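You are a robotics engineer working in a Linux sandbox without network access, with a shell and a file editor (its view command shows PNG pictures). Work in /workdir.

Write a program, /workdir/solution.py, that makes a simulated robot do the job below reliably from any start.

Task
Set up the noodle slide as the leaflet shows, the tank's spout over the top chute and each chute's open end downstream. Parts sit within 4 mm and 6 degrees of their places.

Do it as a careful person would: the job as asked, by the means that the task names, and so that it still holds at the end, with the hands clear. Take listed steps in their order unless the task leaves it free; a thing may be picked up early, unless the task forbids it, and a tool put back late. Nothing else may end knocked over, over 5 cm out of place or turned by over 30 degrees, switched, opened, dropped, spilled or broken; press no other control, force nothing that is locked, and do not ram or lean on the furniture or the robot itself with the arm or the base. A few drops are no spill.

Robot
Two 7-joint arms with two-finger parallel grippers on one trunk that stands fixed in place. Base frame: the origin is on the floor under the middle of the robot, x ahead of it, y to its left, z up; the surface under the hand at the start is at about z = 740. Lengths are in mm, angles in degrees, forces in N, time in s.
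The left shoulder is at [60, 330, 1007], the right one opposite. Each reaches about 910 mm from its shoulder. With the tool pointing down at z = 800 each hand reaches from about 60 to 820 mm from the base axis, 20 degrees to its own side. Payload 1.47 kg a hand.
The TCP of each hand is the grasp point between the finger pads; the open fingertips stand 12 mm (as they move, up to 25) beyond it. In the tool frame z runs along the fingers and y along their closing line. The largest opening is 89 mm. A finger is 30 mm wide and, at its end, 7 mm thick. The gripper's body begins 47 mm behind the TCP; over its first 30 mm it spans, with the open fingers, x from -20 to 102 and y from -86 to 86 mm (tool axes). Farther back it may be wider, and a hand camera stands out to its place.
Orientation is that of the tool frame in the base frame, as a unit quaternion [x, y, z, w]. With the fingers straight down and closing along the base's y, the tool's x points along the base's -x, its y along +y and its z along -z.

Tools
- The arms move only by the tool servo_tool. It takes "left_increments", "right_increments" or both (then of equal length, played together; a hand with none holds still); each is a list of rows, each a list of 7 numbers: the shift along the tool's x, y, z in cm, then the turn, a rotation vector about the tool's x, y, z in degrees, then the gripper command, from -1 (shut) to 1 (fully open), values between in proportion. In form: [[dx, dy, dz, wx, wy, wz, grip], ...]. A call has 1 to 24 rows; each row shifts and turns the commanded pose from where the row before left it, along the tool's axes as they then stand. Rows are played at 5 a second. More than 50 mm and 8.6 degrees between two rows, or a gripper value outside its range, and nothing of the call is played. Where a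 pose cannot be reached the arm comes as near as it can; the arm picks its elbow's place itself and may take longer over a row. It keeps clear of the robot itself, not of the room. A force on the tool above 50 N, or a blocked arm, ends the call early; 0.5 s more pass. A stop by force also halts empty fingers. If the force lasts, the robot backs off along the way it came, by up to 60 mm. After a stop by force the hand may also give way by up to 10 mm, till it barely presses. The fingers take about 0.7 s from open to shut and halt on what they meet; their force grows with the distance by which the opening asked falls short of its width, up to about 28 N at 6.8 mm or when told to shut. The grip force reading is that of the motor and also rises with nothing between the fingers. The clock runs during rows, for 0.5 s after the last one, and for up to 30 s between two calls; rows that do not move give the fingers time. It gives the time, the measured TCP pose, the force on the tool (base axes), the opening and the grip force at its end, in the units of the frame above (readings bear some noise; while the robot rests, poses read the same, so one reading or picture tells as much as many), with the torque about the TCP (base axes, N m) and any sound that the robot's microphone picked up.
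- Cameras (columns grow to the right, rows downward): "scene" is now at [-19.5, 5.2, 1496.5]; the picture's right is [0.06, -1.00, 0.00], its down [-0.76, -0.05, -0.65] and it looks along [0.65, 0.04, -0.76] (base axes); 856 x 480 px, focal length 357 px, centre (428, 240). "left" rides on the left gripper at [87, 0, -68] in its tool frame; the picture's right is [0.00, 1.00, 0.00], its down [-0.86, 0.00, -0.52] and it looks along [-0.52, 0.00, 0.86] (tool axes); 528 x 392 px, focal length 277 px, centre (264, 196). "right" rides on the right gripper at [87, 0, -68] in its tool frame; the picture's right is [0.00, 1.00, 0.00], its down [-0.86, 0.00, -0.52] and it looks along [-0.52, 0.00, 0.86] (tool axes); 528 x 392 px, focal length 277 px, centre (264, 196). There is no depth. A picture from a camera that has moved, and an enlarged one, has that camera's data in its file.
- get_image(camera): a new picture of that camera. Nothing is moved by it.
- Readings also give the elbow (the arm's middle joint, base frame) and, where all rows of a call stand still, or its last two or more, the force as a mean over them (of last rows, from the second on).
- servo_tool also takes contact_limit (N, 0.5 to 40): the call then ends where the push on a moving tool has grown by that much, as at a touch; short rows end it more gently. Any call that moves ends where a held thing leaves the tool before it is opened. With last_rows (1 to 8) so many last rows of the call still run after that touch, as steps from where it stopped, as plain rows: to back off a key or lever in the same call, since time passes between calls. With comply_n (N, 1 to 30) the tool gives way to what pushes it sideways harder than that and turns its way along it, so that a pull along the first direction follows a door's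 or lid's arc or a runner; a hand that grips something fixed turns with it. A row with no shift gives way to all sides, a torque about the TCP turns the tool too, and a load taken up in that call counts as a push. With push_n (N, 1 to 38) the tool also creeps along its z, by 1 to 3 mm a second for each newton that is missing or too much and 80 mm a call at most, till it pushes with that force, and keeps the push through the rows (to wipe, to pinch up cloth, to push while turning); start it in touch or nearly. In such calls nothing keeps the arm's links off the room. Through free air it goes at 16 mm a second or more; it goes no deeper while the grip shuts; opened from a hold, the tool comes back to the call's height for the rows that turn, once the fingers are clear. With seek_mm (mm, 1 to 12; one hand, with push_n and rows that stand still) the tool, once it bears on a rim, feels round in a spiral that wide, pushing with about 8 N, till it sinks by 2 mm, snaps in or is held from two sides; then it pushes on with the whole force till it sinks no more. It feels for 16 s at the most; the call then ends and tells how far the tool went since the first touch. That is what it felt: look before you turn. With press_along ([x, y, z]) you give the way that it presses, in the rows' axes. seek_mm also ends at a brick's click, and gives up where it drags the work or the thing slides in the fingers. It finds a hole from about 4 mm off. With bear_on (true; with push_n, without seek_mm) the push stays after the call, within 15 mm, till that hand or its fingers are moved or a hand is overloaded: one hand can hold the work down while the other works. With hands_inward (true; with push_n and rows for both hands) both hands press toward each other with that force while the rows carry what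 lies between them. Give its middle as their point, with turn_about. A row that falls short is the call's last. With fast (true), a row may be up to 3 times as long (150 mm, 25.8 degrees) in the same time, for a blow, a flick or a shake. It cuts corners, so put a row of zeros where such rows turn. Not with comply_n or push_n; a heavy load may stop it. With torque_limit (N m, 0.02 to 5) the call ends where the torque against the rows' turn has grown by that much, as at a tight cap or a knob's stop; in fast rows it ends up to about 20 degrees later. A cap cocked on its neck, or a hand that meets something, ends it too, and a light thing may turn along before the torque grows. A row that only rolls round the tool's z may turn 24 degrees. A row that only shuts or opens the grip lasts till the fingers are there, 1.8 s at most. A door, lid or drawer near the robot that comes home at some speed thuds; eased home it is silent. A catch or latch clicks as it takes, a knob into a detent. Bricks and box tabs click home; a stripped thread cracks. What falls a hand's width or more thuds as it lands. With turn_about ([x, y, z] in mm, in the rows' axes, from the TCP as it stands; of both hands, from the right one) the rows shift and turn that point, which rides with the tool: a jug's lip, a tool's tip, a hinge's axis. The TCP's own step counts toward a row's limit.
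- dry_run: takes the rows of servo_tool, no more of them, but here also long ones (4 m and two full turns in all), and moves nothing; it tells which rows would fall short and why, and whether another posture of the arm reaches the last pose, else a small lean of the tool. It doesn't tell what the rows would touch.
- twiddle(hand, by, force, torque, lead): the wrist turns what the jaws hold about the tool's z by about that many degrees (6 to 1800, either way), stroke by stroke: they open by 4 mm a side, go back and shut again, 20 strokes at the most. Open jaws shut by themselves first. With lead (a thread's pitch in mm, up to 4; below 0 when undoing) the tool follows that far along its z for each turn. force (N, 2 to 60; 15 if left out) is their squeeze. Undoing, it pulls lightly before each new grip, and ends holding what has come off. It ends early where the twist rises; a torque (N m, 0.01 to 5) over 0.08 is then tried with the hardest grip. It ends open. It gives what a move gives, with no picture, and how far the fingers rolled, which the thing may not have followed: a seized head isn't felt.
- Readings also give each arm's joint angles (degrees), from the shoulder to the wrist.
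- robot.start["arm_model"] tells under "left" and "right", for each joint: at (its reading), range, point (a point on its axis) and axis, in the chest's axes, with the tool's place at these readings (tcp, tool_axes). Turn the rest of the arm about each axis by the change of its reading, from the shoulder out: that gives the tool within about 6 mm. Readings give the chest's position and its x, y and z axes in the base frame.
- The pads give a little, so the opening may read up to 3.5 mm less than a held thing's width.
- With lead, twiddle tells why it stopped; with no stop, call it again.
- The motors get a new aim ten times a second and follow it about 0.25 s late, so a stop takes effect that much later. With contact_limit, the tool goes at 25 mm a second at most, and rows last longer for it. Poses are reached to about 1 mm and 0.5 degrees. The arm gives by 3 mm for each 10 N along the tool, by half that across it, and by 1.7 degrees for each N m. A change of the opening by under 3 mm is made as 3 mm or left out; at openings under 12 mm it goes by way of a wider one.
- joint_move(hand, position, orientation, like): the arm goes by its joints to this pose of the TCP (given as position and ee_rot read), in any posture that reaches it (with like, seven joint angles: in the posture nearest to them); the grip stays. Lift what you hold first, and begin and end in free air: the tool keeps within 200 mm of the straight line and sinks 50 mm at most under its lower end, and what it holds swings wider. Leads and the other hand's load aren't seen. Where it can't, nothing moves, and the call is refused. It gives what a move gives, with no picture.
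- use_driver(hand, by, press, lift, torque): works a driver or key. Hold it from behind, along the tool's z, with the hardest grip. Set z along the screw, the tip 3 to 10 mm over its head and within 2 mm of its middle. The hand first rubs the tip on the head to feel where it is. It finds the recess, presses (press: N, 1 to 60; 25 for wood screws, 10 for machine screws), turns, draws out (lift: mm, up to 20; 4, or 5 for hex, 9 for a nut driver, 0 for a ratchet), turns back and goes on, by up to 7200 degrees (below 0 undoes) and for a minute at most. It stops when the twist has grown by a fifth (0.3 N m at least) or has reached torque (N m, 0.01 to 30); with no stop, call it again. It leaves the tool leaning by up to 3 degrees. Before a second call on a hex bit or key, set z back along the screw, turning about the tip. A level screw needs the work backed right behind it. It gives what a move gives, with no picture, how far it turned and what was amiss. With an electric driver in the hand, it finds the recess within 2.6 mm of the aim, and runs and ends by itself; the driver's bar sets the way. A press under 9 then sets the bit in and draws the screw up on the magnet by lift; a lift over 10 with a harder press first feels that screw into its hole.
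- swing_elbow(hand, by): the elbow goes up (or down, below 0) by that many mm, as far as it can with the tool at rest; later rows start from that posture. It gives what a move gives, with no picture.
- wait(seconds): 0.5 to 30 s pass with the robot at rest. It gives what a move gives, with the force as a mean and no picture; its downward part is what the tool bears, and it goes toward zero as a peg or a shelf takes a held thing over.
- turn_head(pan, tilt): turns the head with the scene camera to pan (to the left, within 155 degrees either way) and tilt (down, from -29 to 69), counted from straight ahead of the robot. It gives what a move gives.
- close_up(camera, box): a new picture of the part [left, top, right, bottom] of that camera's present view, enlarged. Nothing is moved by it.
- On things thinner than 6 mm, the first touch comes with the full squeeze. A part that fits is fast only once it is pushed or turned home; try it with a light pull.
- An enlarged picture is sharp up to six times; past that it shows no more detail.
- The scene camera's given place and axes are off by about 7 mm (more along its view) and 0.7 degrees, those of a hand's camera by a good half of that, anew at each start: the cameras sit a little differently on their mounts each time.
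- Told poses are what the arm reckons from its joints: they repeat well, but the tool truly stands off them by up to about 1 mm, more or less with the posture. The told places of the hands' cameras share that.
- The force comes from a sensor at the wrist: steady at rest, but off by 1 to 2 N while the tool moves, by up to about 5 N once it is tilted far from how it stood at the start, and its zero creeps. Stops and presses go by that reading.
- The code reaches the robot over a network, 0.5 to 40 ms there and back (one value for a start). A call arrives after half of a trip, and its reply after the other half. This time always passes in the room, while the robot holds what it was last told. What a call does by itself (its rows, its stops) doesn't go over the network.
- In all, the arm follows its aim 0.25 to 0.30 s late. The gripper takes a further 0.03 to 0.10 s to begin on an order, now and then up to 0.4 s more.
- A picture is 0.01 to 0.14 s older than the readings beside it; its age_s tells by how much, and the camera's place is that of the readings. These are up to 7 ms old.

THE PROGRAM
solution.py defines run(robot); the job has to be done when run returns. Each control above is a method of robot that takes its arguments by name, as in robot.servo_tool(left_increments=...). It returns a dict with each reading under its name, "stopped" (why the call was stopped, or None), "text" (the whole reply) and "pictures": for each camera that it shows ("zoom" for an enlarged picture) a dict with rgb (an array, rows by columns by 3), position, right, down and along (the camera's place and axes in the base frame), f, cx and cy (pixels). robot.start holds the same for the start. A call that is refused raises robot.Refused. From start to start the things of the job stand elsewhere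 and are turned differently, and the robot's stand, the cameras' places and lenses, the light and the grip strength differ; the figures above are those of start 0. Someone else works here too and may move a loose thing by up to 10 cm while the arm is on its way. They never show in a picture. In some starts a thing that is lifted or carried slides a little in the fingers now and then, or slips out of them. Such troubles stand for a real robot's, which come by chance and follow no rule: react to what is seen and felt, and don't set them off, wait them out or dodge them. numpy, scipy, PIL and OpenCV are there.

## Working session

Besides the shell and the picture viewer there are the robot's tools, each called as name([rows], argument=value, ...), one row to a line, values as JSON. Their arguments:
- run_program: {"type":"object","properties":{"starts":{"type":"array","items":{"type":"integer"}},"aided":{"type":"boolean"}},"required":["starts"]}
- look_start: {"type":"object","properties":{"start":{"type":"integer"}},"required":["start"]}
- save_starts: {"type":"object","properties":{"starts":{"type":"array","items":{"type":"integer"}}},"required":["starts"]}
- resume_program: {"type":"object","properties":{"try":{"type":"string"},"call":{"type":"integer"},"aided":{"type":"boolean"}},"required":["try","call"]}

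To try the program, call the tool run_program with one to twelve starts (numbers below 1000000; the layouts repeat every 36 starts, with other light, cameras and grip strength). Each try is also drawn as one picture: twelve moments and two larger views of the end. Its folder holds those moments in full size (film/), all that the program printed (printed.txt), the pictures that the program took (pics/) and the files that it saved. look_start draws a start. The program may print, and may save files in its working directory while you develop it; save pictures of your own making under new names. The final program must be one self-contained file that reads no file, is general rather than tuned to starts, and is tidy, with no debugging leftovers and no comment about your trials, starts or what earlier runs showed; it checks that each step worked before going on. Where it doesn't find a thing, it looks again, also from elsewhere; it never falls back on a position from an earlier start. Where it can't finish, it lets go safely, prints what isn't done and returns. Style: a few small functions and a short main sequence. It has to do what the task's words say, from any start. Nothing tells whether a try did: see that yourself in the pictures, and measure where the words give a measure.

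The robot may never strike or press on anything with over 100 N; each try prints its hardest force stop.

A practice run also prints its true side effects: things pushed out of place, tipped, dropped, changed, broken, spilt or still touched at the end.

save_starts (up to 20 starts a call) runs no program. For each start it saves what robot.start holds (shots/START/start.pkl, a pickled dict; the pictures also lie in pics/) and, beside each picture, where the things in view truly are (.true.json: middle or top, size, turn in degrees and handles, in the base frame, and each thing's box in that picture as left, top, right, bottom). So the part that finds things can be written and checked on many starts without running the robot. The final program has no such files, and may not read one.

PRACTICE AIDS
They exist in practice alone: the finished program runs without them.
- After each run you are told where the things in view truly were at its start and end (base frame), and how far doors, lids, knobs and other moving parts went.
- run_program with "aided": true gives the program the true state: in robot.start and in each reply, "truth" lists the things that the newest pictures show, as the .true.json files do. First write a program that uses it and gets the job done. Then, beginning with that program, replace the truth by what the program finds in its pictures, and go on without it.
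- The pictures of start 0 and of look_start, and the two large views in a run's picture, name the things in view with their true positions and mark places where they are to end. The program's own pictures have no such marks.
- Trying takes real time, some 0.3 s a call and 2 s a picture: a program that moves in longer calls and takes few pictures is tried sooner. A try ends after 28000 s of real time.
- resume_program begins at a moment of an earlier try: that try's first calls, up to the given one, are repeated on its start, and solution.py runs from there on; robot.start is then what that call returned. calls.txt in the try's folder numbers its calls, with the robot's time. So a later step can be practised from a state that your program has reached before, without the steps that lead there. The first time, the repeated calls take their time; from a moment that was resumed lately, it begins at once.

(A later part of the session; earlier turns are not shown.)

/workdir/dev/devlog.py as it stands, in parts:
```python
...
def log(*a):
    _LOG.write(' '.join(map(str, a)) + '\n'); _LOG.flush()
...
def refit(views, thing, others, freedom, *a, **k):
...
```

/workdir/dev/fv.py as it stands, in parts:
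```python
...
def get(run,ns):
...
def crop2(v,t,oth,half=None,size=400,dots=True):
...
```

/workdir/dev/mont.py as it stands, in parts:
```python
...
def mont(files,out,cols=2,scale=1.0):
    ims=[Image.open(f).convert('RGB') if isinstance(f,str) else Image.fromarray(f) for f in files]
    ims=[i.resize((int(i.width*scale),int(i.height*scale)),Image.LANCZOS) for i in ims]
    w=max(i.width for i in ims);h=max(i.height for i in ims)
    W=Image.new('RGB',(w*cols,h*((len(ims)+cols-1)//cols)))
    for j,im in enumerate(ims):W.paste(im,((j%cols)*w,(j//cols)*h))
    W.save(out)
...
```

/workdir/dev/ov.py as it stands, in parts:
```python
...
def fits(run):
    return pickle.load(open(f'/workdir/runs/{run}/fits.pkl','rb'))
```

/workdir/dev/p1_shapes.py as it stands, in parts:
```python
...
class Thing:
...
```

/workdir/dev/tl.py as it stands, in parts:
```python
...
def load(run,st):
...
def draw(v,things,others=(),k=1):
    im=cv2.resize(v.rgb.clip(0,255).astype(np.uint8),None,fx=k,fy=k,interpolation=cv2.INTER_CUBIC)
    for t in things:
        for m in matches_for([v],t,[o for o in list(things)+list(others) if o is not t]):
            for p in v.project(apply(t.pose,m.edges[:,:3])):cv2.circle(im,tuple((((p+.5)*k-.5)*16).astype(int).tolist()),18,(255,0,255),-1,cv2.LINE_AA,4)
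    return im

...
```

run_program(starts=[0,2,3,4,6,7,8,9,10,11,12,13], aided=true)

```text
start 0: the program ran to its end; ended at 585 s after 479 calls; force stops 0; side effects: none; picture: runs/012_start0/film.png
truly, at the start (base frame, mm): noodle slide board middle [580.0, 82.0, 754.0], turned -82.0 degrees; short bamboo post middle [706.0, -416.0, 784.0], turned 63.0 degrees; short bamboo post middle [751.0, -139.0, 784.0], turned 142.0 degrees; medium bamboo post middle [635.0, -306.0, 812.0], turned -95.0 degrees; medium bamboo post middle [631.0, -356.0, 812.0], turned -95.0 degrees; long bamboo post middle [693.0, -236.0, 834.0], turned -95.0 degrees; long bamboo post middle [689.0, -286.0, 834.0], turned -95.0 degrees; longest bamboo post middle [685.0, -336.0, 855.0], turned -95.0 degrees; long bamboo chute middle [778.0, 443.0, 766.0], turned -77.0 degrees; short bamboo chute middle [536.0, 504.0, 765.0], turned -94.0 degrees; long bamboo chute middle [447.0, 436.0, 766.0], turned 88.0 degrees; catch pail middle [539.0, -235.0, 762.0], turned -89.0 degrees; woven strainer middle [528.0, -423.0, 760.0], turned 7.0 degrees; dipping cup middle [437.0, -181.0, 765.0], turned 80.0 degrees; dipping cup middle [425.0, -284.0, 765.0], turned 149.0 degrees; bamboo water tank middle [643.0, 546.0, 775.0], turned 40.0 degrees
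truly, at the end (base frame, mm): noodle slide board middle [580.0, 82.0, 754.0], turned -82.0 degrees; short bamboo post middle [534.0, -36.0, 790.0], turned 116.0 degrees; short bamboo post middle [514.0, 103.0, 790.0], turned -105.0 degrees; medium bamboo post middle [582.0, -54.0, 812.0], turned -87.0 degrees; medium bamboo post middle [651.0, -44.0, 812.0], turned -147.0 degrees; long bamboo post middle [652.0, 12.0, 834.0], turned -132.0 degrees; long bamboo post middle [633.0, 150.0, 834.0], turned 18.0 degrees; longest bamboo post middle [685.0, -336.0, 855.0], turned -95.0 degrees; long bamboo chute middle [778.0, 443.0, 766.0], turned -77.0 degrees; short bamboo chute middle [536.0, 504.0, 765.0], turned -94.0 degrees; long bamboo chute middle [447.0, 436.0, 766.0], turned 88.0 degrees; catch pail middle [515.0, 193.0, 786.0], turned -23.0 degrees; woven strainer middle [514.0, 194.0, 803.0], turned 133.0 degrees; dipping cup middle [579.0, 101.0, 789.0], turned 149.0 degrees; dipping cup middle [590.0, 27.0, 789.0], turned -143.0 degrees; bamboo water tank middle [643.0, 546.0, 775.0], turned 40.0 degrees
the longest post is not where it was
the longest post is not where it was
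the longest post is not where it was
the longest post is not where it was
the longest post is not where it was
Not in place: longest post, long chute, short chute, long chute, tank, lid

start 2: the program ran to its end; ended at 727 s after 596 calls; force stops 0; side effects: none; picture: runs/012_start2/film.png
truly, at the start (base frame, mm): noodle slide board middle [577.0, 47.0, 754.0], turned -91.0 degrees; short bamboo post middle [410.0, 61.0, 784.0], turned 153.0 degrees; short bamboo post middle [460.0, -508.0, 784.0], turned 64.0 degrees; medium bamboo post middle [701.0, -347.0, 812.0], turned -87.0 degrees; medium bamboo post middle [703.0, -397.0, 812.0], turned -87.0 degrees; long bamboo post middle [749.0, -270.0, 834.0], turned -87.0 degrees; long bamboo post middle [751.0, -320.0, 834.0], turned -87.0 degrees; longest bamboo post middle [754.0, -369.0, 855.0], turned -87.0 degrees; long bamboo chute middle [561.0, 283.0, 766.0], turned -178.0 degrees; short bamboo chute middle [570.0, 571.0, 765.0], turned -140.0 degrees; long bamboo chute middle [496.0, 403.0, 766.0], turned -170.0 degrees; catch pail middle [538.0, -233.0, 762.0], turned -83.0 degrees; woven strainer middle [580.0, -408.0, 760.0], turned -91.0 degrees; dipping cup middle [401.0, -161.0, 765.0], turned 77.0 degrees; dipping cup middle [410.0, -329.0, 765.0], turned 42.0 degrees; bamboo water tank middle [682.0, 435.0, 775.0], turned 91.0 degrees
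truly, at the end (base frame, mm): noodle slide board middle [577.0, 47.0, 754.0], turned -91.0 degrees; short bamboo post middle [516.0, 77.0, 790.0], turned 122.0 degrees; short bamboo post middle [514.0, -62.0, 790.0], turned 124.0 degrees; medium bamboo post middle [558.0, -88.0, 812.0], turned -88.0 degrees; long bamboo post middle [640.0, 106.0, 834.0], turned 17.0 degrees; long bamboo post middle [639.0, -34.0, 834.0], turned -58.0 degrees; longest bamboo post middle [641.0, 197.0, 855.0], turned -42.0 degrees; long bamboo chute middle [640.0, 35.0, 938.0], turned -90.0 degrees; short bamboo chute middle [593.0, -89.0, 894.0], turned 179.0 degrees; long bamboo chute middle [515.0, 8.0, 850.0], turned 90.0 degrees; catch pail middle [531.0, 165.0, 786.0], turned -25.0 degrees; woven strainer middle [530.0, 166.0, 803.0], turned -2.0 degrees; dipping cup middle [579.0, -8.0, 789.0], turned 106.0 degrees; dipping cup middle [580.0, 66.0, 789.0], turned 117.0 degrees; bamboo water tank middle [641.0, 179.0, 989.0], turned -91.0 degrees; tank lid middle [642.0, 196.0, 1031.0], turned 127.0 degrees
The noodle slide is set up.

start 3: the program ran to its end; ended at 827 s after 684 calls; force stops 0; side effects: none; picture: runs/012_start3/film.png
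truly, at the start (base frame, mm): noodle slide board middle [529.0, 124.0, 754.0], turned -91.0 degrees; short bamboo post middle [430.0, -378.0, 784.0], turned -155.0 degrees; short bamboo post middle [379.0, -12.0, 784.0], turned 159.0 degrees; medium bamboo post middle [642.0, -254.0, 812.0], turned -82.0 degrees; medium bamboo post middle [649.0, -303.0, 812.0], turned -82.0 degrees; long bamboo post middle [684.0, -172.0, 834.0], turned -82.0 degrees; long bamboo post middle [690.0, -222.0, 834.0], turned -82.0 degrees; longest bamboo post middle [697.0, -272.0, 855.0], turned -82.0 degrees; long bamboo chute middle [510.0, 398.0, 766.0], turned -174.0 degrees; short bamboo chute middle [411.0, 640.0, 765.0], turned 42.0 degrees; long bamboo chute middle [497.0, 486.0, 766.0], turned 180.0 degrees; catch pail middle [526.0, -144.0, 762.0], turned -94.0 degrees; woven strainer middle [473.0, -281.0, 760.0], turned 12.0 degrees; dipping cup middle [363.0, -107.0, 765.0], turned 121.0 degrees; dipping cup middle [350.0, -234.0, 765.0], turned 86.0 degrees; bamboo water tank middle [658.0, 575.0, 775.0], turned -48.0 degrees
truly, at the end (base frame, mm): noodle slide board middle [529.0, 124.0, 754.0], turned -91.0 degrees; short bamboo post middle [466.0, 15.0, 790.0], turned -110.0 degrees; short bamboo post middle [467.0, 154.0, 790.0], turned 144.0 degrees; medium bamboo post middle [512.0, -11.0, 812.0], turned -83.0 degrees; medium bamboo post middle [581.0, -12.0, 812.0], turned -142.0 degrees; long bamboo post middle [592.0, 184.0, 834.0], turned -53.0 degrees; long bamboo post middle [591.0, 44.0, 834.0], turned -127.0 degrees; longest bamboo post middle [592.0, 273.0, 855.0], turned -37.0 degrees; long bamboo chute middle [467.0, 84.0, 850.0], turned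 90.0 degrees; short bamboo chute middle [546.0, -12.0, 894.0], turned 179.0 degrees; long bamboo chute middle [592.0, 114.0, 938.0], turned -91.0 degrees; catch pail middle [482.0, 242.0, 786.0], turned -49.0 degrees; woven strainer middle [483.0, 244.0, 803.0], turned 55.0 degrees; dipping cup middle [532.0, 69.0, 789.0], turned 156.0 degrees; dipping cup middle [532.0, 143.0, 789.0], turned 149.0 degrees; bamboo water tank middle [593.0, 256.0, 989.0], turned -90.0 degrees
the longest post is not where it was
the short chute does not go into its seat
The noodle slide is set up.

start 4: the program ran to its end; ended at 721 s after 585 calls; force stops 0; side effects: none; picture: runs/012_start4/film.png
truly, at the start (base frame, mm): noodle slide board middle [531.0, 94.0, 754.0], turned 177.0 degrees; short bamboo post middle [714.0, -203.0, 784.0], turned 25.0 degrees; short bamboo post middle [724.0, -110.0, 784.0], turned -176.0 degrees; medium bamboo post middle [581.0, -197.0, 812.0], turned -90.0 degrees; medium bamboo post middle [581.0, -247.0, 812.0], turned -90.0 degrees; long bamboo post middle [634.0, -122.0, 834.0], turned -90.0 degrees; long bamboo post middle [633.0, -172.0, 834.0], turned -90.0 degrees; longest bamboo post middle [633.0, -222.0, 855.0], turned -90.0 degrees; long bamboo chute middle [471.0, 329.0, 766.0], turned 145.0 degrees; short bamboo chute middle [440.0, 550.0, 765.0], turned 180.0 degrees; long bamboo chute middle [552.0, 474.0, 766.0], turned -176.0 degrees; catch pail middle [480.0, -116.0, 762.0], turned -76.0 degrees; woven strainer middle [562.0, -358.0, 760.0], turned -161.0 degrees; dipping cup middle [367.0, -98.0, 765.0], turned -73.0 degrees; dipping cup middle [360.0, -251.0, 765.0], turned -174.0 degrees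; bamboo water tank middle [590.0, 587.0, 775.0], turned 100.0 degrees
truly, at the end (base frame, mm): noodle slide board middle [531.0, 94.0, 754.0], turned 177.0 degrees; short bamboo post middle [423.0, 161.0, 790.0], turned 68.0 degrees; short bamboo post middle [564.0, 155.0, 790.0], turned -164.0 degrees; medium bamboo post middle [396.0, 117.0, 812.0], turned -33.0 degrees; medium bamboo post middle [393.0, 48.0, 812.0], turned 12.0 degrees; long bamboo post middle [588.0, 29.0, 834.0], turned -108.0 degrees; long bamboo post middle [448.0, 36.0, 834.0], turned -63.0 degrees; longest bamboo post middle [678.0, 26.0, 855.0], turned -78.0 degrees; long bamboo chute middle [494.0, 158.0, 850.0], turned -3.0 degrees; short bamboo chute middle [395.0, 83.0, 894.0], turned 87.0 degrees; long bamboo chute middle [518.0, 32.0, 938.0], turned 177.0 degrees; catch pail middle [652.0, 136.0, 786.0], turned -49.0 degrees; woven strainer middle [653.0, 136.0, 803.0], turned -136.0 degrees; dipping cup middle [476.0, 95.0, 789.0], turned -76.0 degrees; dipping cup middle [549.0, 92.0, 789.0], turned -147.0 degrees; bamboo water tank middle [661.0, 27.0, 989.0], turned 177.0 degrees
The noodle slide is set up.

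start 6: the program ran to its end; ended at 532 s after 417 calls; force stops 0; side effects: none; picture: runs/012_start6/film.png
truly, at the start (base frame, mm): noodle slide board middle [520.0, 40.0, 754.0], turned -90.0 degrees; short bamboo post middle [765.0, -337.0, 784.0], turned 41.0 degrees; short bamboo post middle [599.0, -481.0, 784.0], turned -167.0 degrees; medium bamboo post middle [609.0, -314.0, 812.0], turned -86.0 degrees; medium bamboo post middle [612.0, -364.0, 812.0], turned -86.0 degrees; long bamboo post middle [656.0, -236.0, 834.0], turned -86.0 degrees; long bamboo post middle [659.0, -285.0, 834.0], turned -86.0 degrees; longest bamboo post middle [663.0, -335.0, 855.0], turned -86.0 degrees; long bamboo chute middle [541.0, 280.0, 766.0], turned 173.0 degrees; short bamboo chute middle [461.0, 500.0, 765.0], turned -36.0 degrees; long bamboo chute middle [488.0, 364.0, 766.0], turned -179.0 degrees; catch pail middle [455.0, -235.0, 762.0], turned -79.0 degrees; woven strainer middle [478.0, -400.0, 760.0], turned -70.0 degrees; dipping cup middle [419.0, -524.0, 765.0], turned -97.0 degrees; dipping cup middle [351.0, -11.0, 765.0], turned 142.0 degrees; bamboo water tank middle [665.0, 512.0, 775.0], turned -105.0 degrees
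truly, at the end (base frame, mm): noodle slide board middle [520.0, 40.0, 754.0], turned -90.0 degrees; short bamboo post middle [765.0, -337.0, 784.0], turned 41.0 degrees; short bamboo post middle [457.0, -71.0, 790.0], turned -121.0 degrees; medium bamboo post middle [504.0, -96.0, 812.0], turned -56.0 degrees; medium bamboo post middle [573.0, -96.0, 812.0], turned 4.0 degrees; long bamboo post middle [582.0, -40.0, 834.0], turned -116.0 degrees; long bamboo post middle [583.0, 100.0, 834.0], turned -41.0 degrees; longest bamboo post middle [582.0, 189.0, 855.0], turned -41.0 degrees; long bamboo chute middle [541.0, 280.0, 766.0], turned 173.0 degrees; short bamboo chute middle [461.0, 500.0, 765.0], turned -36.0 degrees; long bamboo chute middle [488.0, 364.0, 766.0], turned -179.0 degrees; catch pail middle [472.0, 158.0, 786.0], turned -33.0 degrees; woven strainer middle [472.0, 159.0, 803.0], turned -25.0 degrees; dipping cup middle [523.0, 59.0, 789.0], turned 8.0 degrees; dipping cup middle [522.0, -15.0, 789.0], turned 157.0 degrees; bamboo water tank middle [665.0, 512.0, 775.0], turned -105.0 degrees
no short post is to be found
Not in place: short post, long chute, short chute, long chute, tank, lid

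start 7: the program ran to its end; ended at 781 s after 629 calls; force stops 0; side effects: none; picture: runs/012_start7/film.png
truly, at the start (base frame, mm): noodle slide board middle [510.0, 145.0, 754.0], turned 72.0 degrees; short bamboo post middle [502.0, -425.0, 784.0], turned 87.0 degrees; short bamboo post middle [291.0, -265.0, 784.0], turned 163.0 degrees; medium bamboo post middle [577.0, -255.0, 812.0], turned -92.0 degrees; medium bamboo post middle [575.0, -305.0, 812.0], turned -92.0 degrees; long bamboo post middle [631.0, -182.0, 834.0], turned -92.0 degrees; long bamboo post middle [629.0, -232.0, 834.0], turned -92.0 degrees; longest bamboo post middle [628.0, -282.0, 855.0], turned -92.0 degrees; long bamboo chute middle [466.0, 408.0, 766.0], turned -178.0 degrees; short bamboo chute middle [424.0, 623.0, 765.0], turned 3.0 degrees; long bamboo chute middle [421.0, 491.0, 766.0], turned 172.0 degrees; catch pail middle [420.0, -152.0, 762.0], turned -87.0 degrees; woven strainer middle [466.0, -292.0, 760.0], turned -86.0 degrees; dipping cup middle [280.0, -79.0, 765.0], turned -84.0 degrees; dipping cup middle [289.0, 35.0, 765.0], turned -87.0 degrees; bamboo water tank middle [635.0, 547.0, 775.0], turned -8.0 degrees
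truly, at the end (base frame, mm): noodle slide board middle [510.0, 145.0, 754.0], turned 72.0 degrees; medium bamboo post middle [568.0, 268.0, 812.0], turned -50.0 degrees; medium bamboo post middle [501.0, 289.0, 812.0], turned -110.0 degrees; long bamboo post middle [433.0, 107.0, 834.0], turned -110.0 degrees; long bamboo post middle [475.0, 240.0, 834.0], turned -50.0 degrees; longest bamboo post middle [405.0, 21.0, 855.0], turned -50.0 degrees; long bamboo chute middle [454.0, 174.0, 938.0], turned 72.0 degrees; short bamboo chute middle [535.0, 278.0, 894.0], turned -18.0 degrees; long bamboo chute middle [582.0, 164.0, 850.0], turned -108.0 degrees; catch pail middle [519.0, 18.0, 786.0], turned -75.0 degrees; woven strainer middle [520.0, 19.0, 803.0], turned -111.0 degrees; dipping cup middle [527.0, 200.0, 789.0], turned -87.0 degrees; dipping cup middle [503.0, 128.0, 789.0], turned -75.0 degrees; bamboo water tank middle [410.0, 38.0, 989.0], turned 72.0 degrees; tank lid middle [405.0, 21.0, 1031.0], turned 48.0 degrees
stopped in row 4 (right hand): the held thing left the tool; the commanded pose is now the measured one
The noodle slide is set up.

start 8: the program ran to its end; ended at 844 s after 739 calls; force stops 0; side effects: none; picture: runs/012_start8/film.png
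truly, at the start (base frame, mm): noodle slide board middle [463.0, 30.0, 754.0], turned -91.0 degrees; short bamboo post middle [493.0, -238.0, 784.0], turned -45.0 degrees; short bamboo post middle [666.0, -116.0, 784.0], turned 84.0 degrees; medium bamboo post middle [544.0, -315.0, 812.0], turned -90.0 degrees; medium bamboo post middle [544.0, -365.0, 812.0], turned -90.0 degrees; long bamboo post middle [596.0, -240.0, 834.0], turned -90.0 degrees; long bamboo post middle [596.0, -290.0, 834.0], turned -90.0 degrees; longest bamboo post middle [596.0, -340.0, 855.0], turned -90.0 degrees; long bamboo chute middle [492.0, 297.0, 766.0], turned 177.0 degrees; short bamboo chute middle [414.0, 548.0, 765.0], turned 41.0 degrees; long bamboo chute middle [412.0, 394.0, 766.0], turned -171.0 degrees; catch pail middle [766.0, -292.0, 762.0], turned -101.0 degrees; woven strainer middle [407.0, -382.0, 760.0], turned 66.0 degrees; dipping cup middle [289.0, -58.0, 765.0], turned 139.0 degrees; dipping cup middle [276.0, -334.0, 765.0], turned 91.0 degrees; bamboo water tank middle [602.0, 472.0, 775.0], turned -179.0 degrees
truly, at the end (base frame, mm): noodle slide board middle [463.0, 30.0, 754.0], turned -91.0 degrees; short bamboo post middle [398.0, -79.0, 790.0], turned -31.0 degrees; short bamboo post middle [402.0, 62.0, 790.0], turned -158.0 degrees; medium bamboo post middle [443.0, -105.0, 812.0], turned -61.0 degrees; medium bamboo post middle [513.0, -106.0, 812.0], turned -2.0 degrees; long bamboo post middle [527.0, 88.0, 834.0], turned -106.0 degrees; long bamboo post middle [523.0, -52.0, 834.0], turned -61.0 degrees; longest bamboo post middle [529.0, 179.0, 855.0], turned -46.0 degrees; long bamboo chute middle [400.0, -9.0, 850.0], turned 88.0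 degrees; short bamboo chute middle [478.0, -106.0, 894.0], turned 178.0 degrees; long bamboo chute middle [525.0, 17.0, 938.0], turned -91.0 degrees; catch pail middle [418.0, 149.0, 786.0], turned -102.0 degrees; woven strainer middle [418.0, 150.0, 803.0], turned 125.0 degrees; dipping cup middle [466.0, 48.0, 789.0], turned 168.0 degrees; dipping cup middle [464.0, -26.0, 789.0], turned 151.0 degrees; bamboo water tank middle [527.0, 160.0, 989.0], turned -95.0 degrees
the short chute does not go into its seat
stopped in row 5 (right hand): the held thing left the tool; the commanded pose is now the measured one
The noodle slide is set up.

start 9: the program ran to its end; ended at 637 s after 483 calls; force stops 0; side effects: none; picture: runs/012_start9/film.png
truly, at the start (base frame, mm): noodle slide board middle [666.0, 135.0, 754.0], turned -90.0 degrees; short bamboo post middle [831.0, -179.0, 784.0], turned 2.0 degrees; short bamboo post middle [814.0, -99.0, 784.0], turned 173.0 degrees; medium bamboo post middle [684.0, -216.0, 812.0], turned -90.0 degrees; medium bamboo post middle [684.0, -266.0, 812.0], turned -90.0 degrees; long bamboo post middle [737.0, -141.0, 834.0], turned -90.0 degrees; long bamboo post middle [737.0, -191.0, 834.0], turned -90.0 degrees; longest bamboo post middle [736.0, -241.0, 855.0], turned -90.0 degrees; long bamboo chute middle [650.0, 402.0, 766.0], turned -2.0 degrees; short bamboo chute middle [485.0, 626.0, 765.0], turned 170.0 degrees; long bamboo chute middle [574.0, 486.0, 766.0], turned 178.0 degrees; catch pail middle [582.0, -154.0, 762.0], turned -87.0 degrees; woven strainer middle [712.0, -411.0, 760.0], turned 133.0 degrees; dipping cup middle [472.0, -85.0, 765.0], turned 109.0 degrees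; dipping cup middle [525.0, -256.0, 765.0], turned 82.0 degrees; bamboo water tank middle [639.0, 594.0, 775.0], turned 7.0 degrees
truly, at the end (base frame, mm): noodle slide board middle [666.0, 135.0, 754.0], turned -90.0 degrees; short bamboo post middle [831.0, -179.0, 784.0], turned 2.0 degrees; short bamboo post middle [603.0, 25.0, 790.0], turned -157.0 degrees; medium bamboo post middle [718.0, 0.0, 812.0], turned -91.0 degrees; medium bamboo post middle [648.0, -1.0, 812.0], turned -136.0 degrees; long bamboo post middle [727.0, 55.0, 834.0], turned -136.0 degrees; long bamboo post middle [737.0, -191.0, 834.0], turned -90.0 degrees; longest bamboo post middle [729.0, 284.0, 855.0], turned -46.0 degrees; long bamboo chute middle [650.0, 402.0, 766.0], turned -2.0 degrees; short bamboo chute middle [485.0, 626.0, 765.0], turned 170.0 degrees; long bamboo chute middle [574.0, 486.0, 766.0], turned 178.0 degrees; catch pail middle [618.0, 253.0, 786.0], turned -102.0 degrees; woven strainer middle [619.0, 253.0, 803.0], turned -169.0 degrees; dipping cup middle [668.0, 152.0, 789.0], turned 138.0 degrees; dipping cup middle [668.0, 80.0, 789.0], turned 128.0 degrees; bamboo water tank middle [639.0, 594.0, 775.0], turned 7.0 degrees
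the short post is not seen in the hand
the long post is not where it was
the long post is not where it was
the long post is not where it was
the long post is not where it was
Not in place: short post, long post, long chute, short chute, long chute, tank, lid

start 10: the program ran to its end; ended at 814 s after 658 calls; force stops 0; side effects: none; picture: runs/012_start10/film.png
truly, at the start (base frame, mm): noodle slide board middle [433.0, 237.0, 754.0], turned -95.0 degrees; short bamboo post middle [599.0, 336.0, 784.0], turned -130.0 degrees; short bamboo post middle [654.0, 206.0, 784.0], turned -159.0 degrees; medium bamboo post middle [567.0, -168.0, 812.0], turned -75.0 degrees; medium bamboo post middle [580.0, -216.0, 812.0], turned -75.0 degrees; long bamboo post middle [598.0, -82.0, 834.0], turned -75.0 degrees; long bamboo post middle [611.0, -130.0, 834.0], turned -75.0 degrees; longest bamboo post middle [624.0, -179.0, 855.0], turned -75.0 degrees; long bamboo chute middle [722.0, 482.0, 766.0], turned 88.0 degrees; short bamboo chute middle [402.0, 590.0, 765.0], turned -179.0 degrees; long bamboo chute middle [419.0, 521.0, 766.0], turned 3.0 degrees; catch pail middle [438.0, -64.0, 762.0], turned -98.0 degrees; woven strainer middle [377.0, -357.0, 760.0], turned 80.0 degrees; dipping cup middle [337.0, -180.0, 765.0], turned 173.0 degrees; dipping cup middle [325.0, -37.0, 765.0], turned -40.0 degrees; bamboo water tank middle [460.0, 713.0, 775.0], turned 26.0 degrees
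truly, at the end (base frame, mm): noodle slide board middle [433.0, 237.0, 754.0], turned -95.0 degrees; short bamboo post middle [362.0, 132.0, 790.0], turned -165.0 degrees; short bamboo post middle [373.0, 271.0, 790.0], turned -74.0 degrees; medium bamboo post middle [404.0, 104.0, 812.0], turned -35.0 degrees; medium bamboo post middle [474.0, 99.0, 812.0], turned 10.0 degrees; long bamboo post middle [499.0, 291.0, 834.0], turned -35.0 degrees; long bamboo post middle [488.0, 152.0, 834.0], turned -50.0 degrees; longest bamboo post middle [507.0, 381.0, 855.0], turned -19.0 degrees; long bamboo chute middle [368.0, 202.0, 850.0], turned 85.0 degrees; short bamboo chute middle [439.0, 101.0, 894.0], turned 175.0 degrees; long bamboo chute middle [495.0, 221.0, 938.0], turned -95.0 degrees; catch pail middle [395.0, 358.0, 786.0], turned -74.0 degrees; woven strainer middle [394.0, 358.0, 803.0], turned 133.0 degrees; dipping cup middle [431.0, 181.0, 789.0], turned -162.0 degrees; dipping cup middle [437.0, 255.0, 789.0], turned -1.0 degrees; bamboo water tank middle [505.0, 364.0, 989.0], turned -96.0 degrees
the pail is not where it was
The noodle slide is set up.

start 11: the program ran to its end; ended at 787 s after 643 calls; force stops 0; side effects: none; picture: runs/012_start11/film.png
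truly, at the start (base frame, mm): noodle slide board middle [593.0, -6.0, 754.0], turned -82.0 degrees; short bamboo post middle [401.0, -350.0, 784.0], turned 177.0 degrees; short bamboo post middle [408.0, -133.0, 784.0], turned -6.0 degrees; medium bamboo post middle [707.0, -370.0, 812.0], turned -113.0 degrees; medium bamboo post middle [688.0, -417.0, 812.0], turned -113.0 degrees; long bamboo post middle [784.0, -322.0, 834.0], turned -113.0 degrees; long bamboo post middle [765.0, -368.0, 834.0], turned -113.0 degrees; longest bamboo post middle [745.0, -414.0, 855.0], turned -113.0 degrees; long bamboo chute middle [568.0, 249.0, 766.0], turned -177.0 degrees; short bamboo chute middle [547.0, 475.0, 765.0], turned -130.0 degrees; long bamboo chute middle [560.0, 323.0, 766.0], turned 180.0 degrees; catch pail middle [537.0, -295.0, 762.0], turned -113.0 degrees; woven strainer middle [580.0, -440.0, 760.0], turned -175.0 degrees; dipping cup middle [414.0, -269.0, 765.0], turned -24.0 degrees; dipping cup middle [437.0, -412.0, 765.0], turned -75.0 degrees; bamboo water tank middle [756.0, 474.0, 775.0], turned -78.0 degrees
truly, at the end (base frame, mm): noodle slide board middle [593.0, -6.0, 754.0], turned -82.0 degrees; short bamboo post middle [528.0, 15.0, 790.0], turned 125.0 degrees; short bamboo post middle [546.0, -123.0, 790.0], turned -13.0 degrees; medium bamboo post middle [594.0, -143.0, 812.0], turned -75.0 degrees; medium bamboo post middle [664.0, -133.0, 812.0], turned -150.0 degrees; long bamboo post middle [666.0, -77.0, 834.0], turned -90.0 degrees; long bamboo post middle [647.0, 62.0, 834.0], turned -120.0 degrees; longest bamboo post middle [634.0, 151.0, 855.0], turned -76.0 degrees; long bamboo chute middle [656.0, -8.0, 938.0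], turned -82.0 degrees; short bamboo chute middle [629.0, -138.0, 894.0], turned -172.0 degrees; long bamboo chute middle [537.0, -54.0, 850.0], turned 97.0 degrees; catch pail middle [531.0, 105.0, 786.0], turned -75.0 degrees; woven strainer middle [531.0, 106.0, 803.0], turned -123.0 degrees; dipping cup middle [603.0, -61.0, 789.0], turned 14.0 degrees; dipping cup middle [594.0, 11.0, 789.0], turned -68.0 degrees; bamboo water tank middle [637.0, 134.0, 989.0], turned -83.0 degrees
stopped in row 8 (right hand): the force on the tool changed by as much as was asked; the commanded pose now lies on the row's line, as far along as the tool got
no medium post is to be found
Not in place: medium post

start 12: the program ran to its end; ended at 787 s after 665 calls; force stops 0; side effects: none; picture: runs/012_start12/film.png
truly, at the start (base frame, mm): noodle slide board middle [563.0, 59.0, 754.0], turned 4.0 degrees; short bamboo post middle [669.0, -149.0, 784.0], turned 97.0 degrees; short bamboo post middle [578.0, -132.0, 784.0], turned 21.0 degrees; medium bamboo post middle [722.0, -313.0, 812.0], turned -94.0 degrees; medium bamboo post middle [719.0, -363.0, 812.0], turned -94.0 degrees; long bamboo post middle [779.0, -241.0, 834.0], turned -94.0 degrees; long bamboo post middle [775.0, -291.0, 834.0], turned -94.0 degrees; longest bamboo post middle [772.0, -341.0, 855.0], turned -94.0 degrees; long bamboo chute middle [560.0, 295.0, 766.0], turned 180.0 degrees; short bamboo chute middle [588.0, 569.0, 765.0], turned -23.0 degrees; long bamboo chute middle [551.0, 394.0, 766.0], turned 172.0 degrees; catch pail middle [559.0, -261.0, 762.0], turned -93.0 degrees; woven strainer middle [559.0, -409.0, 760.0], turned 93.0 degrees; dipping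 cup middle [463.0, -129.0, 765.0], turned -20.0 degrees; dipping cup middle [418.0, -244.0, 765.0], turned -174.0 degrees; bamboo water tank middle [665.0, 229.0, 775.0], turned 178.0 degrees
truly, at the end (base frame, mm): noodle slide board middle [563.0, 60.0, 754.0], turned 4.0 degrees; short bamboo post middle [538.0, -4.0, 790.0], turned -5.0 degrees; medium bamboo post middle [699.0, 53.0, 812.0], turned -59.0 degrees; medium bamboo post middle [694.0, 123.0, 812.0], turned -119.0 degrees; long bamboo post middle [638.0, 128.0, 834.0], turned -63.0 degrees; long bamboo post middle [498.0, 116.0, 834.0], turned -104.0 degrees; longest bamboo post middle [408.0, 110.0, 855.0], turned -44.0 degrees; long bamboo chute middle [609.0, 1.0, 850.0], turned -176.0 degrees; short bamboo chute middle [697.0, 88.0, 894.0], turned -86.0 degrees; long bamboo chute middle [569.0, 122.0, 938.0], turned 5.0 degrees; catch pail middle [450.0, 3.0, 786.0], turned -58.0 degrees; woven strainer middle [451.0, 3.0, 803.0], turned 142.0 degrees; dipping cup middle [619.0, 67.0, 789.0], turned -15.0 degrees; dipping cup middle [546.0, 60.0, 789.0], turned -156.0 degrees; bamboo water tank middle [425.0, 111.0, 989.0], turned 4.0 degrees; tank lid middle [408.0, 110.0, 1031.0], turned 144.0 degrees
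the long chute is not where it was
The noodle slide is set up.

start 13: the program ran to its end; ended at 871 s after 732 calls; force stops 0; side effects: none; picture: runs/012_start13/film.png
truly, at the start (base frame, mm): noodle slide board middle [520.0, 40.0, 754.0], turned -90.0 degrees; short bamboo post middle [695.0, -54.0, 784.0], turned -123.0 degrees; short bamboo post middle [691.0, 113.0, 784.0], turned 19.0 degrees; medium bamboo post middle [598.0, -313.0, 812.0], turned -86.0 degrees; medium bamboo post middle [602.0, -363.0, 812.0], turned -86.0 degrees; long bamboo post middle [645.0, -235.0, 834.0], turned -86.0 degrees; long bamboo post middle [649.0, -284.0, 834.0], turned -86.0 degrees; longest bamboo post middle [652.0, -334.0, 855.0], turned -86.0 degrees; long bamboo chute middle [526.0, 289.0, 766.0], turned -178.0 degrees; short bamboo chute middle [384.0, 533.0, 765.0], turned 42.0 degrees; long bamboo chute middle [573.0, 389.0, 766.0], turned 10.0 degrees; catch pail middle [482.0, -242.0, 762.0], turned -78.0 degrees; woven strainer middle [485.0, -374.0, 760.0], turned -90.0 degrees; dipping cup middle [355.0, -101.0, 765.0], turned 172.0 degrees; dipping cup middle [370.0, -255.0, 765.0], turned -12.0 degrees; bamboo water tank middle [527.0, 550.0, 775.0], turned -161.0 degrees
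truly, at the end (base frame, mm): noodle slide board middle [520.0, 40.0, 754.0], turned -90.0 degrees; short bamboo post middle [458.0, 69.0, 790.0], turned -33.0 degrees; short bamboo post middle [457.0, -70.0, 790.0], turned -11.0 degrees; medium bamboo post middle [503.0, -95.0, 812.0], turned -56.0 degrees; medium bamboo post middle [572.0, -95.0, 812.0], turned 4.0 degrees; long bamboo post middle [581.0, -40.0, 834.0], turned -116.0 degrees; long bamboo post middle [582.0, 100.0, 834.0], turned -41.0 degrees; longest bamboo post middle [582.0, 189.0, 855.0], turned -41.0 degrees; long bamboo chute middle [458.0, 0.0, 850.0], turned 90.0 degrees; short bamboo chute middle [537.0, -95.0, 894.0], turned 180.0 degrees; long bamboo chute middle [582.0, 30.0, 938.0], turned -90.0 degrees; catch pail middle [473.0, 158.0, 786.0], turned -32.0 degrees; woven strainer middle [473.0, 159.0, 803.0], turned -60.0 degrees; dipping cup middle [522.0, -16.0, 789.0], turned -169.0 degrees; dipping cup middle [522.0, 58.0, 789.0], turned 34.0 degrees; bamboo water tank middle [582.0, 172.0, 989.0], turned -90.0 degrees
the cup is not where it was
the short chute does not go into its seat
The noodle slide is set up.
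```

```bash
cd /workdir; ls runs/012_start0; cat > dev/tr.sh <<'E'
# tr.sh run [lines before]: context of troubles
grep -E "MOVE|FIT|PRINT|stopped" /workdir/runs/$1/log.txt | grep -B${2:-3} "PRINT" | grep -v "set up" | sed -E 's/q \[[^]]*\]//; s/\{.*\}//; s/ +/ /g; s/stopped in (row [0-9]+) \([a-z ]*\): the/\1/' | cut -c1-165
E
for s in 0 9 3; do echo == $s; sh dev/tr.sh 012_start$s 2 | head -12; done; echo; sh dev/tr.sh 012_start3 22 | tail -28
```

```text
calls.txt
film
film.png
fits.pkl
log.pkl
log.txt
pics
printed.txt
solution.py
states.pkl
== 0
MOVE longest post right cost 29 sink 18 [ -1. 618. -62. 1. 38. 0.] [620.8 238.7 746. ] cpu 53
 FIT64 follow_thing longest post sup 0.18 n108 [1.] d [2.07 1.01 0.03 0. 0. 0. ] at [ 684.3 -335.8 746. ] tilt 0.0 sh [0. 0. 0.]
PRINT the longest post is not where it was
--
MOVE longest post right cost 29 sink 18 [ -1. 618. -63. 1. 38. 0.] [620.8 238.7 746. ] cpu 55
 FIT66 follow_thing longest post sup 0.19 n108 [1.] d [ 1.92 0.3 0.11 0. 0. -0. ] at [ 684.5 -336.4 746. ] tilt 0.0 sh [0. 0. 0.]
PRINT the longest post is not where it was
--
MOVE longest post right cost 29 sink 18 [ -1. 618. -63. 1. 38. 0.] [620.8 238.7 746. ] cpu 56
 FIT68 follow_thing longest post sup 0.27 n108 [1.] d [1.41 1.19 0.04 0. 0. 0. ] at [ 684. -335.5 746. ] tilt 0.0 sh [0. 0. 0.]
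PRINT the longest post is not where it was
--
== 9
 FIT50 measure_load short post sup 0.38 n114 [0.2 0. ] d [ 2.37 -0.16 -3.32 0.15 2.19 0.29] at [607.9 29.1 776.9] tilt 2.5 sh [-0.8 -0.5 -0.2]
 FIT51 measure_load short post sup 0.27 n113 [0.2 0. ] d [-0.68 0.56 -0.4 -0.65 -0.12 -0.43] at [602.7 24.9 770.7] tilt 0.7 sh [-1. 0. -0.1]
PRINT the short post is not seen in the hand
--
MOVE long post right cost 64 sink 18 [ 12. 682. -106. 3. 55. 0.] [728.6 194.4 746. ] cpu 65
 FIT68 follow_thing long post sup 0.25 n96 [0.9] d [ 3.14 1.34 -0. 0. 0. 0. ] at [ 737.1 -190.2 746. ] tilt 0.0 sh [0. 0. 0.]
PRINT the long post is not where it was
--
MOVE long post right cost 64 sink 18 [ 12. 683. -106. 3. 55. 0.] [728.6 194.4 746. ] cpu 67
 FIT70 follow_thing long post sup 0.19 n96 [0.8] d [0.5 3.15 0.06 0. 0. 0. ] at [ 735.2 -188.1 745.9] tilt 0.0 sh [0. 0. 0.]
PRINT the long post is not where it was
--
== 3
MOVE longest post right cost 34 sink 18 [ 5. 636. -63. -5. 38. 0.] [592.5 274.5 746. ] cpu 65
 FIT61 follow_thing longest post sup 0.27 n107 [1.] d [-1.1 0.79 0.15 0. 0. 0. ] at [ 696.5 -269.4 746.1] tilt 0.0 sh [0. 0. 0.]
PRINT the longest post is not where it was
--
 FIT86 measure_load short chute sup 0.65 n94 [0.9] d [ 0.98 1.11 -0.66 0.16 0.01 0.16] at [546.5 -10.3 883.5] tilt 0.1 sh [-0.9 1. 0.1]
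 c510 t=632.7 servo n=9 l [547.2, -12.1, 924.8] F [0.3, -0.2, 0.1] w 43.7 row 6 force on the tool changed by as much as was asked; the c 
PRINT the short chute does not go into its seat
--
 FIT115 check medium post sup 0.00 n0 [] d [-0. 0. 0. -0. -0. 0.] at [580.4 -10.9 746.8] tilt 0.3 sh [0. 0. 0.]
 FIT116 check medium post sup 0.00 n0 [] d [ 0. -0. 0. -0. -0. -0.] at [511.4 -9.9 746.8] tilt 0.3 sh [0. 0. 0.]

 FIT85 measure_load short chute sup 0.66 n94 [0.9] d [ 0.51 0.98 -0.48 0.08 -0.03 0.13] at [546.8 -9.9 884. ] tilt 0.2 sh [-0.7 1. 0. ]
 c505 t=629.0 servo n=9 l [547.6, -12.4, 924.7] F [0.3, 0.1, 0.1] w 43.7 row 6 force on the tool changed by as much as was asked; the c 
 FIT86 measure_load short chute sup 0.65 n94 [0.9] d [ 0.98 1.11 -0.66 0.16 0.01 0.16] at [546.5 -10.3 883.5] tilt 0.1 sh [-0.9 1. 0.1]
 c510 t=632.7 servo n=9 l [547.2, -12.1, 924.8] F [0.3, -0.2, 0.1] w 43.7 row 6 force on the tool changed by as much as was asked; the c 
PRINT the short chute does not go into its seat
--
 FIT100 measure_load long chute sup 0.75 n130 [0.9] d [ 0.04 -0.64 0.06 -0.02 0.13 -0.15] at [591.6 114.5 927.7] tilt 0.4 sh [-0.7 0.2 -0.2]
 c603 t=739.5 servo n=10 l [592.1, 114.4, 958.6] F [0.7, -0.1, 0.5] w 43.7 row 10 force on the tool changed by as much as was asked; the 
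 FIT101 transfer long chute sup 0.78 n149 [1.] d [-0.51 0.1 0.36 0.08 0.01 0.15] at [591.5 115. 912. ] tilt 0.1 sh [-1. 0.7 -0.8]
MOVE tank left cost 1 sink 10.0 [ 24. 641. -207. 4. -0. 0.] [593.2 274.4 954. ] cpu 74
 FIT102 follow_thing tank sup 0.83 n103 [1. 1. 1.] d [ 0.54 -1.7 -0.62 0. 0. -0.82] at [646.4 588.1 739.3] tilt 0.0 sh [0. 0. 0.]
 FIT103 follow_thing tank sup 0.87 n103 [1. 1. 0.9] d [-0.3 -0.33 0.08 0. 0. -0.06] at [646.1 587.8 739.4] tilt 0.0 sh [0. 0. 0.]
 FIT104 measure_load tank sup 0.86 n196 [0.6 1. 1. ] d [-0.4 -0.99 -0.68 -0.34 0.05 -0.11] at [645.5 588.3 772. ] tilt 0.3 sh [-0.4 1.3 0.7]
 FIT105 measure_load tank sup 0.78 n188 [0.7 1. 1. ] d [ 1.17 -1.19 2.28 0.15 -0.46 0.01] at [595.5 274.3 968.5] tilt 0.7 sh [0.9 1. 0.2]
 FIT106 measure_load tank sup 0.82 n188 [0.7 1. 0.8] d [ 0.9 -1.34 -0.27 -0.18 -0.21 0.51] at [593.1 273.8 970.1] tilt 0.5 sh [1. 1.3 0.4]
 c640 t=779.0 servo n=10 l [592.9, 273.2, 1016.3] F [0.6, -0.2, 0.5] w 50.2 row 10 force on the tool changed by as much as was asked; the 
 FIT107 transfer tank sup 0.87 n207 [1. 0.9 0.9] d [-0.9 -0.01 0.22 0.19 -0.04 0.65] at [592.7 274. 954.1] tilt 0.1 sh [0. 0.9 0.5]
MOVE lid left cost 98 sink 7 [ -66. 839. -224. -9. 38. 0.] [ 592.8 274.1 1017. ] cpu 74
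 FIT108 follow_thing lid sup 1.00 n45 [1.] d [-0.46 -0.52 -0.16 0. 0. 0. ] at [ 399.5 -442. 739.8] tilt 0.0 sh [0. 0. 0.]
 FIT109 follow_thing lid sup 0.81 n32 [1.] d [-0.26 0.09 -0.23 0. 0. 0. ] at [ 399.3 -441.9 739.6] tilt 0.0 sh [0. 0. 0.]
 FIT110 measure_load lid sup 0.65 n37 [0.5] d [-0.45 -0.98 -0.16 0.03 0.18 0.03] at [ 400.2 -441.2 771.7] tilt 0.2 sh [0.6 0.3 0.1]
 FIT111 measure_load lid sup 0.60 n63 [0.6 0.8] d [-0.65 0.14 -2.73 -0.22 0.35 -0.23] at [ 589.9 273. 1033.9] tilt 0.5 sh [-1.1 0.2 0.1]
 FIT112 measure_load lid sup 0.61 n59 [0.5 0.8] d [-0.67 -0. -1.49 -0.14 0.5 -0.06] at [ 593.2 273.8 1030.5] tilt 0.6 sh [-1.2 0.2 0. ]
 c670 t=816.9 servo n=8 l [591.8, 274.3, 1058.5] F [0.8, -0.2, 1.1] w 15.6 row 8 force on the tool changed by as much as was asked; the c 
 FIT113 transfer lid sup 0.72 n89 [1. 0.9] d [-1.07 0.08 -1.24 1.53 0.48 0.02] at [ 591.9 274.6 1017.7] tilt 1.5 sh [-1.3 0.8 0.1]
 FIT114 check pail sup 0.00 n0 [] d [ 0. -0. 0. -0. -0. 0.] at [482.5 243.5 763.7] tilt 0.2 sh [0. 0. 0.]
 FIT115 check medium post sup 0.00 n0 [] d [-0. 0. 0. -0. -0. 0.] at [580.4 -10.9 746.8] tilt 0.3 sh [0. 0. 0.]
 FIT116 check medium post sup 0.00 n0 [] d [ 0. -0. 0. -0. -0. -0.] at [511.4 -9.9 746.8] tilt 0.3 sh [0. 0. 0.]
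```

```bash
cd /workdir/dev && python3 - <<'E'
from fv import *
ims=[]
for run,ns in (('012_start0',(64,)),('012_start9',(68,51)),('012_start3',(61,86))):
    for f,vs,t0,t1,oth in get(run,ns):
        ims+=[crop2(v,t1,oth) for v in vs]
        if len(vs)==1 and len(ims)<2:ims.append(cv2.resize(draw(vs[0],[t1],oth),(400,297)))
mont(ims,'/workdir/pics/m.png',4)
E
grep -E "FIT|stopped" ../runs/012_start3/log.txt | grep -A14 "FIT7[6] " | sed -E 's/q \[[^]]*\]//; s/\{.*\}//; s/ +/ /g' | cut -c1-165;  grep -E "FIT.*(transfer medium|transfer short chute)" ../runs/012_start3/log.txt | cut -c1-170
```

```text
 FIT76 follow_thing short chute sup 0.89 n94 [1.] d [ 0.3 0.22 -0.24 0. 0. -0.01] at [411.6 640.6 739.5] tilt 0.0 sh [0. 0. 0.]
 FIT77 measure_load short chute sup 0.65 n165 [0.7] d [-0.9 -0.12 0.56 -0.4 -0.08 -0.42] at [410.3 639.8 771.5] tilt 0.2 sh [-1.7 0.1 0. ]
 FIT78 measure_load short chute sup 0.61 n94 [0.8] d [-0.11 0.91 0.57 0.12 0.13 0.13] at [547.4 -9.3 884.4] tilt 0.4 sh [-0.9 0.7 -0.4]
 FIT79 measure_load short chute sup 0.68 n93 [0.9] d [ 1.04 0.89 -4.62 -0.49 -0.1 0.39] at [544. -8.7 884.3] tilt 1.1 sh [-0.7 0.9 -0.4]
 FIT80 measure_load short chute sup 0.66 n94 [0.9] d [ 0.99 0.63 -0.24 0.03 -0.07 0.19] at [546.5 -10.8 884.4] tilt 0.2 sh [-1.1 0.6 -0.1]
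 c472 t=602.7 servo n=10 l [548.2, -11.5, 924.8] F [0.3, -0.2, 0.3] w 43.7 stopped in row 6 (left hand): the force on the tool changed by as much as was asked; the c
 FIT81 measure_load short chute sup 0.66 n94 [1.] d [ 0.9 0.51 -0.55 0.06 -0.05 0.16] at [546.8 -10.6 883.9] tilt 0.1 sh [-0.9 0.6 -0.2]
 c477 t=606.5 servo n=10 l [548.1, -11.4, 924.8] F [0.0, -0.1, 0.0] w 43.7 stopped in row 6 (left hand): the force on the tool changed by as much as was asked; the c
 FIT82 measure_load short chute sup 0.64 n94 [1.] d [ 0.92 0.68 -0.3 0.1 -0.02 0.19] at [546.7 -10.6 883.8] tilt 0.1 sh [-1. 0.7 -0.2]
 c482 t=610.3 servo n=10 l [547.7, -11.9, 924.8] F [0.0, 0.1, 0.2] w 43.7 stopped in row 6 (left hand): the force on the tool changed by as much as was asked; the c 
 FIT83 measure_load short chute sup 0.65 n94 [1.] d [ 0.64 1.22 -0.46 0.27 -0.18 -0.14] at [546.7 -10.1 883.6] tilt 0.3 sh [-0.4 0.9 -0.2]
 c491 t=617.8 servo n=10 l [547.4, -11.6, 924.7] F [0.4, -0.4, 0.2] w 43.7 stopped in row 6 (left hand): the force on the tool changed by as much as was asked; the c
 FIT84 measure_load short chute sup 0.66 n94 [0.9] d [ 0.46 0.84 0.34 0.07 -0.04 0.15] at [546.9 -10.2 883.6] tilt 0.2 sh [-0.5 1.1 -0.1]
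 c496 t=621.5 servo n=9 l [547.8, -11.6, 924.7] F [0.4, -0.3, -0.1] w 43.7 stopped in row 6 (left hand): the force on the tool changed by as much as was asked; the c
 FIT85 measure_load short chute sup 0.66 n94 [0.9] d [ 0.51 0.98 -0.48 0.08 -0.03 0.13] at [546.8 -9.9 884. ] tilt 0.2 sh [-0.7 1. 0. ]
    FIT43 transfer medium post sup 0.73 n209 [1.  1.  0.6] d [-0.48 -0.38 -0.11  0.12  0.57 -0.08] at [580.4 -10.9 746.8] tilt 0.3 sh [ 0.8 -0.6 -0.4]
    FIT48 transfer medium post sup 0.74 n210 [1.  1.  0.6] d [-0.05 -0.46 -0.02  0.17  0.6  -0.1 ] at [511.4  -9.9 746.8] tilt 0.3 sh [ 1.1 -0.4 -0.6]
    FIT95 transfer short chute sup 0.86 n182 [1.] d [ 0.24 -0.04  0.24  0.22 -0.27 -0.11] at [546.8 -10.8 868.2] tilt 0.3 sh [-0.1  0.6 -0.8]
```

View /workdir/pics/m.png

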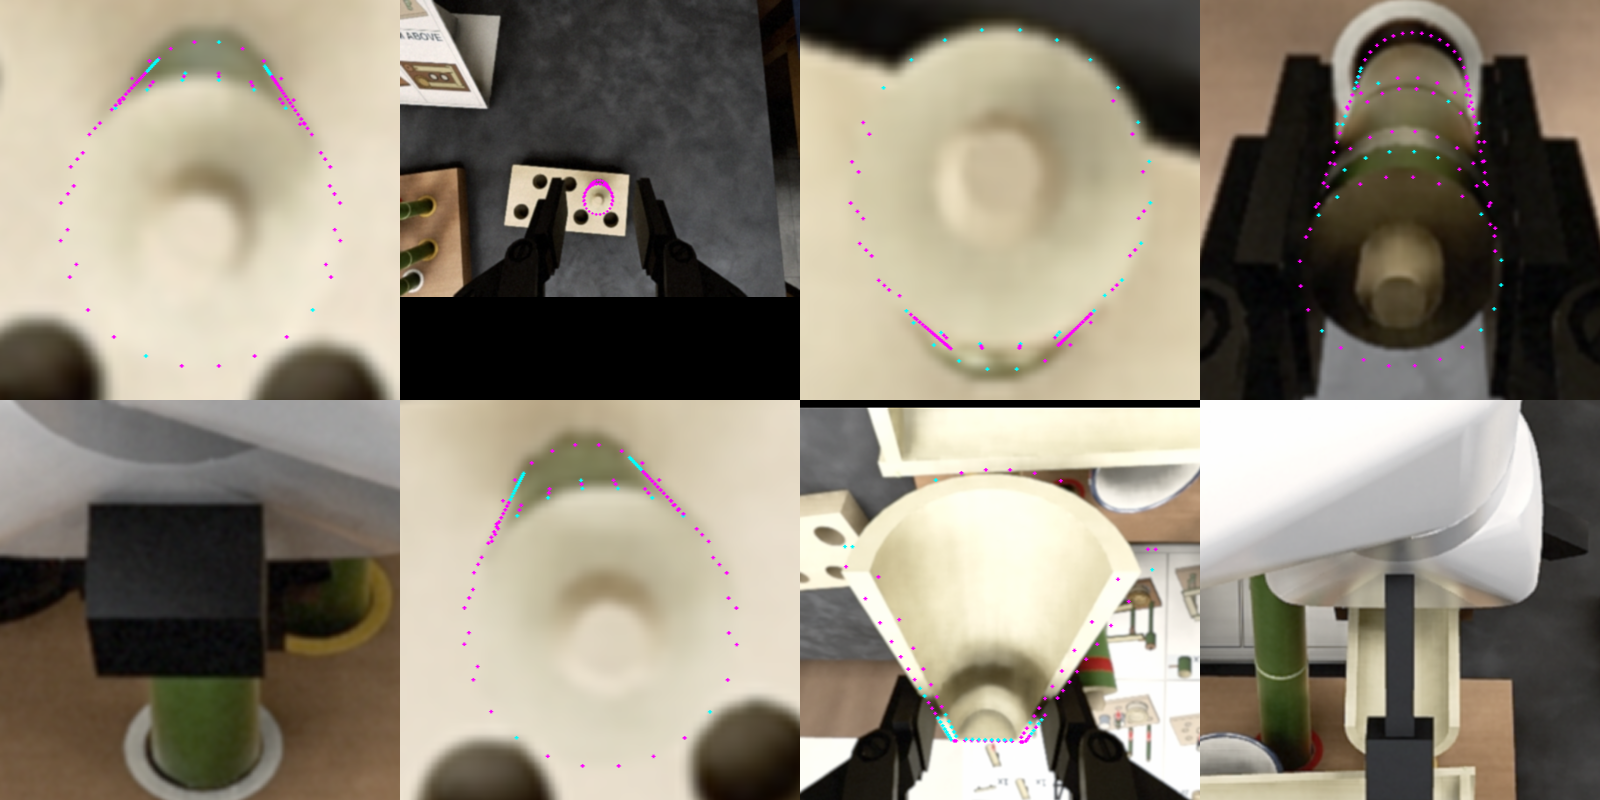

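```bash
cd /workdir/dev && python3 - <<'E'
from fv import *
ims=[]
for run,ns in (('012_start3',(77,78,99)),('012_start4',None),):
    if ns is None:
        F=pickle.load(open(f'/workdir/runs/{run}/fits.pkl','rb'));ns=[i for i,f in enumerate(F) if f['who']=='measure_load' and 'chute' in f['kind']][1::3][:3]
    for f,vs,t0,t1,oth in get(run,ns):
        v=vs[0];v.shift=np.eye(4)
        r=refit(vs,t1,oth,(2,2,2,1,1,1),(3,2,1.2));t=Thing(t1.kind,inv(r.shift)@r.pose)
        ims.append(crop2(v,t,oth,size=530))
mont(ims,'/workdir/pics/m.png',3)
E
```

```text
(no output)
```

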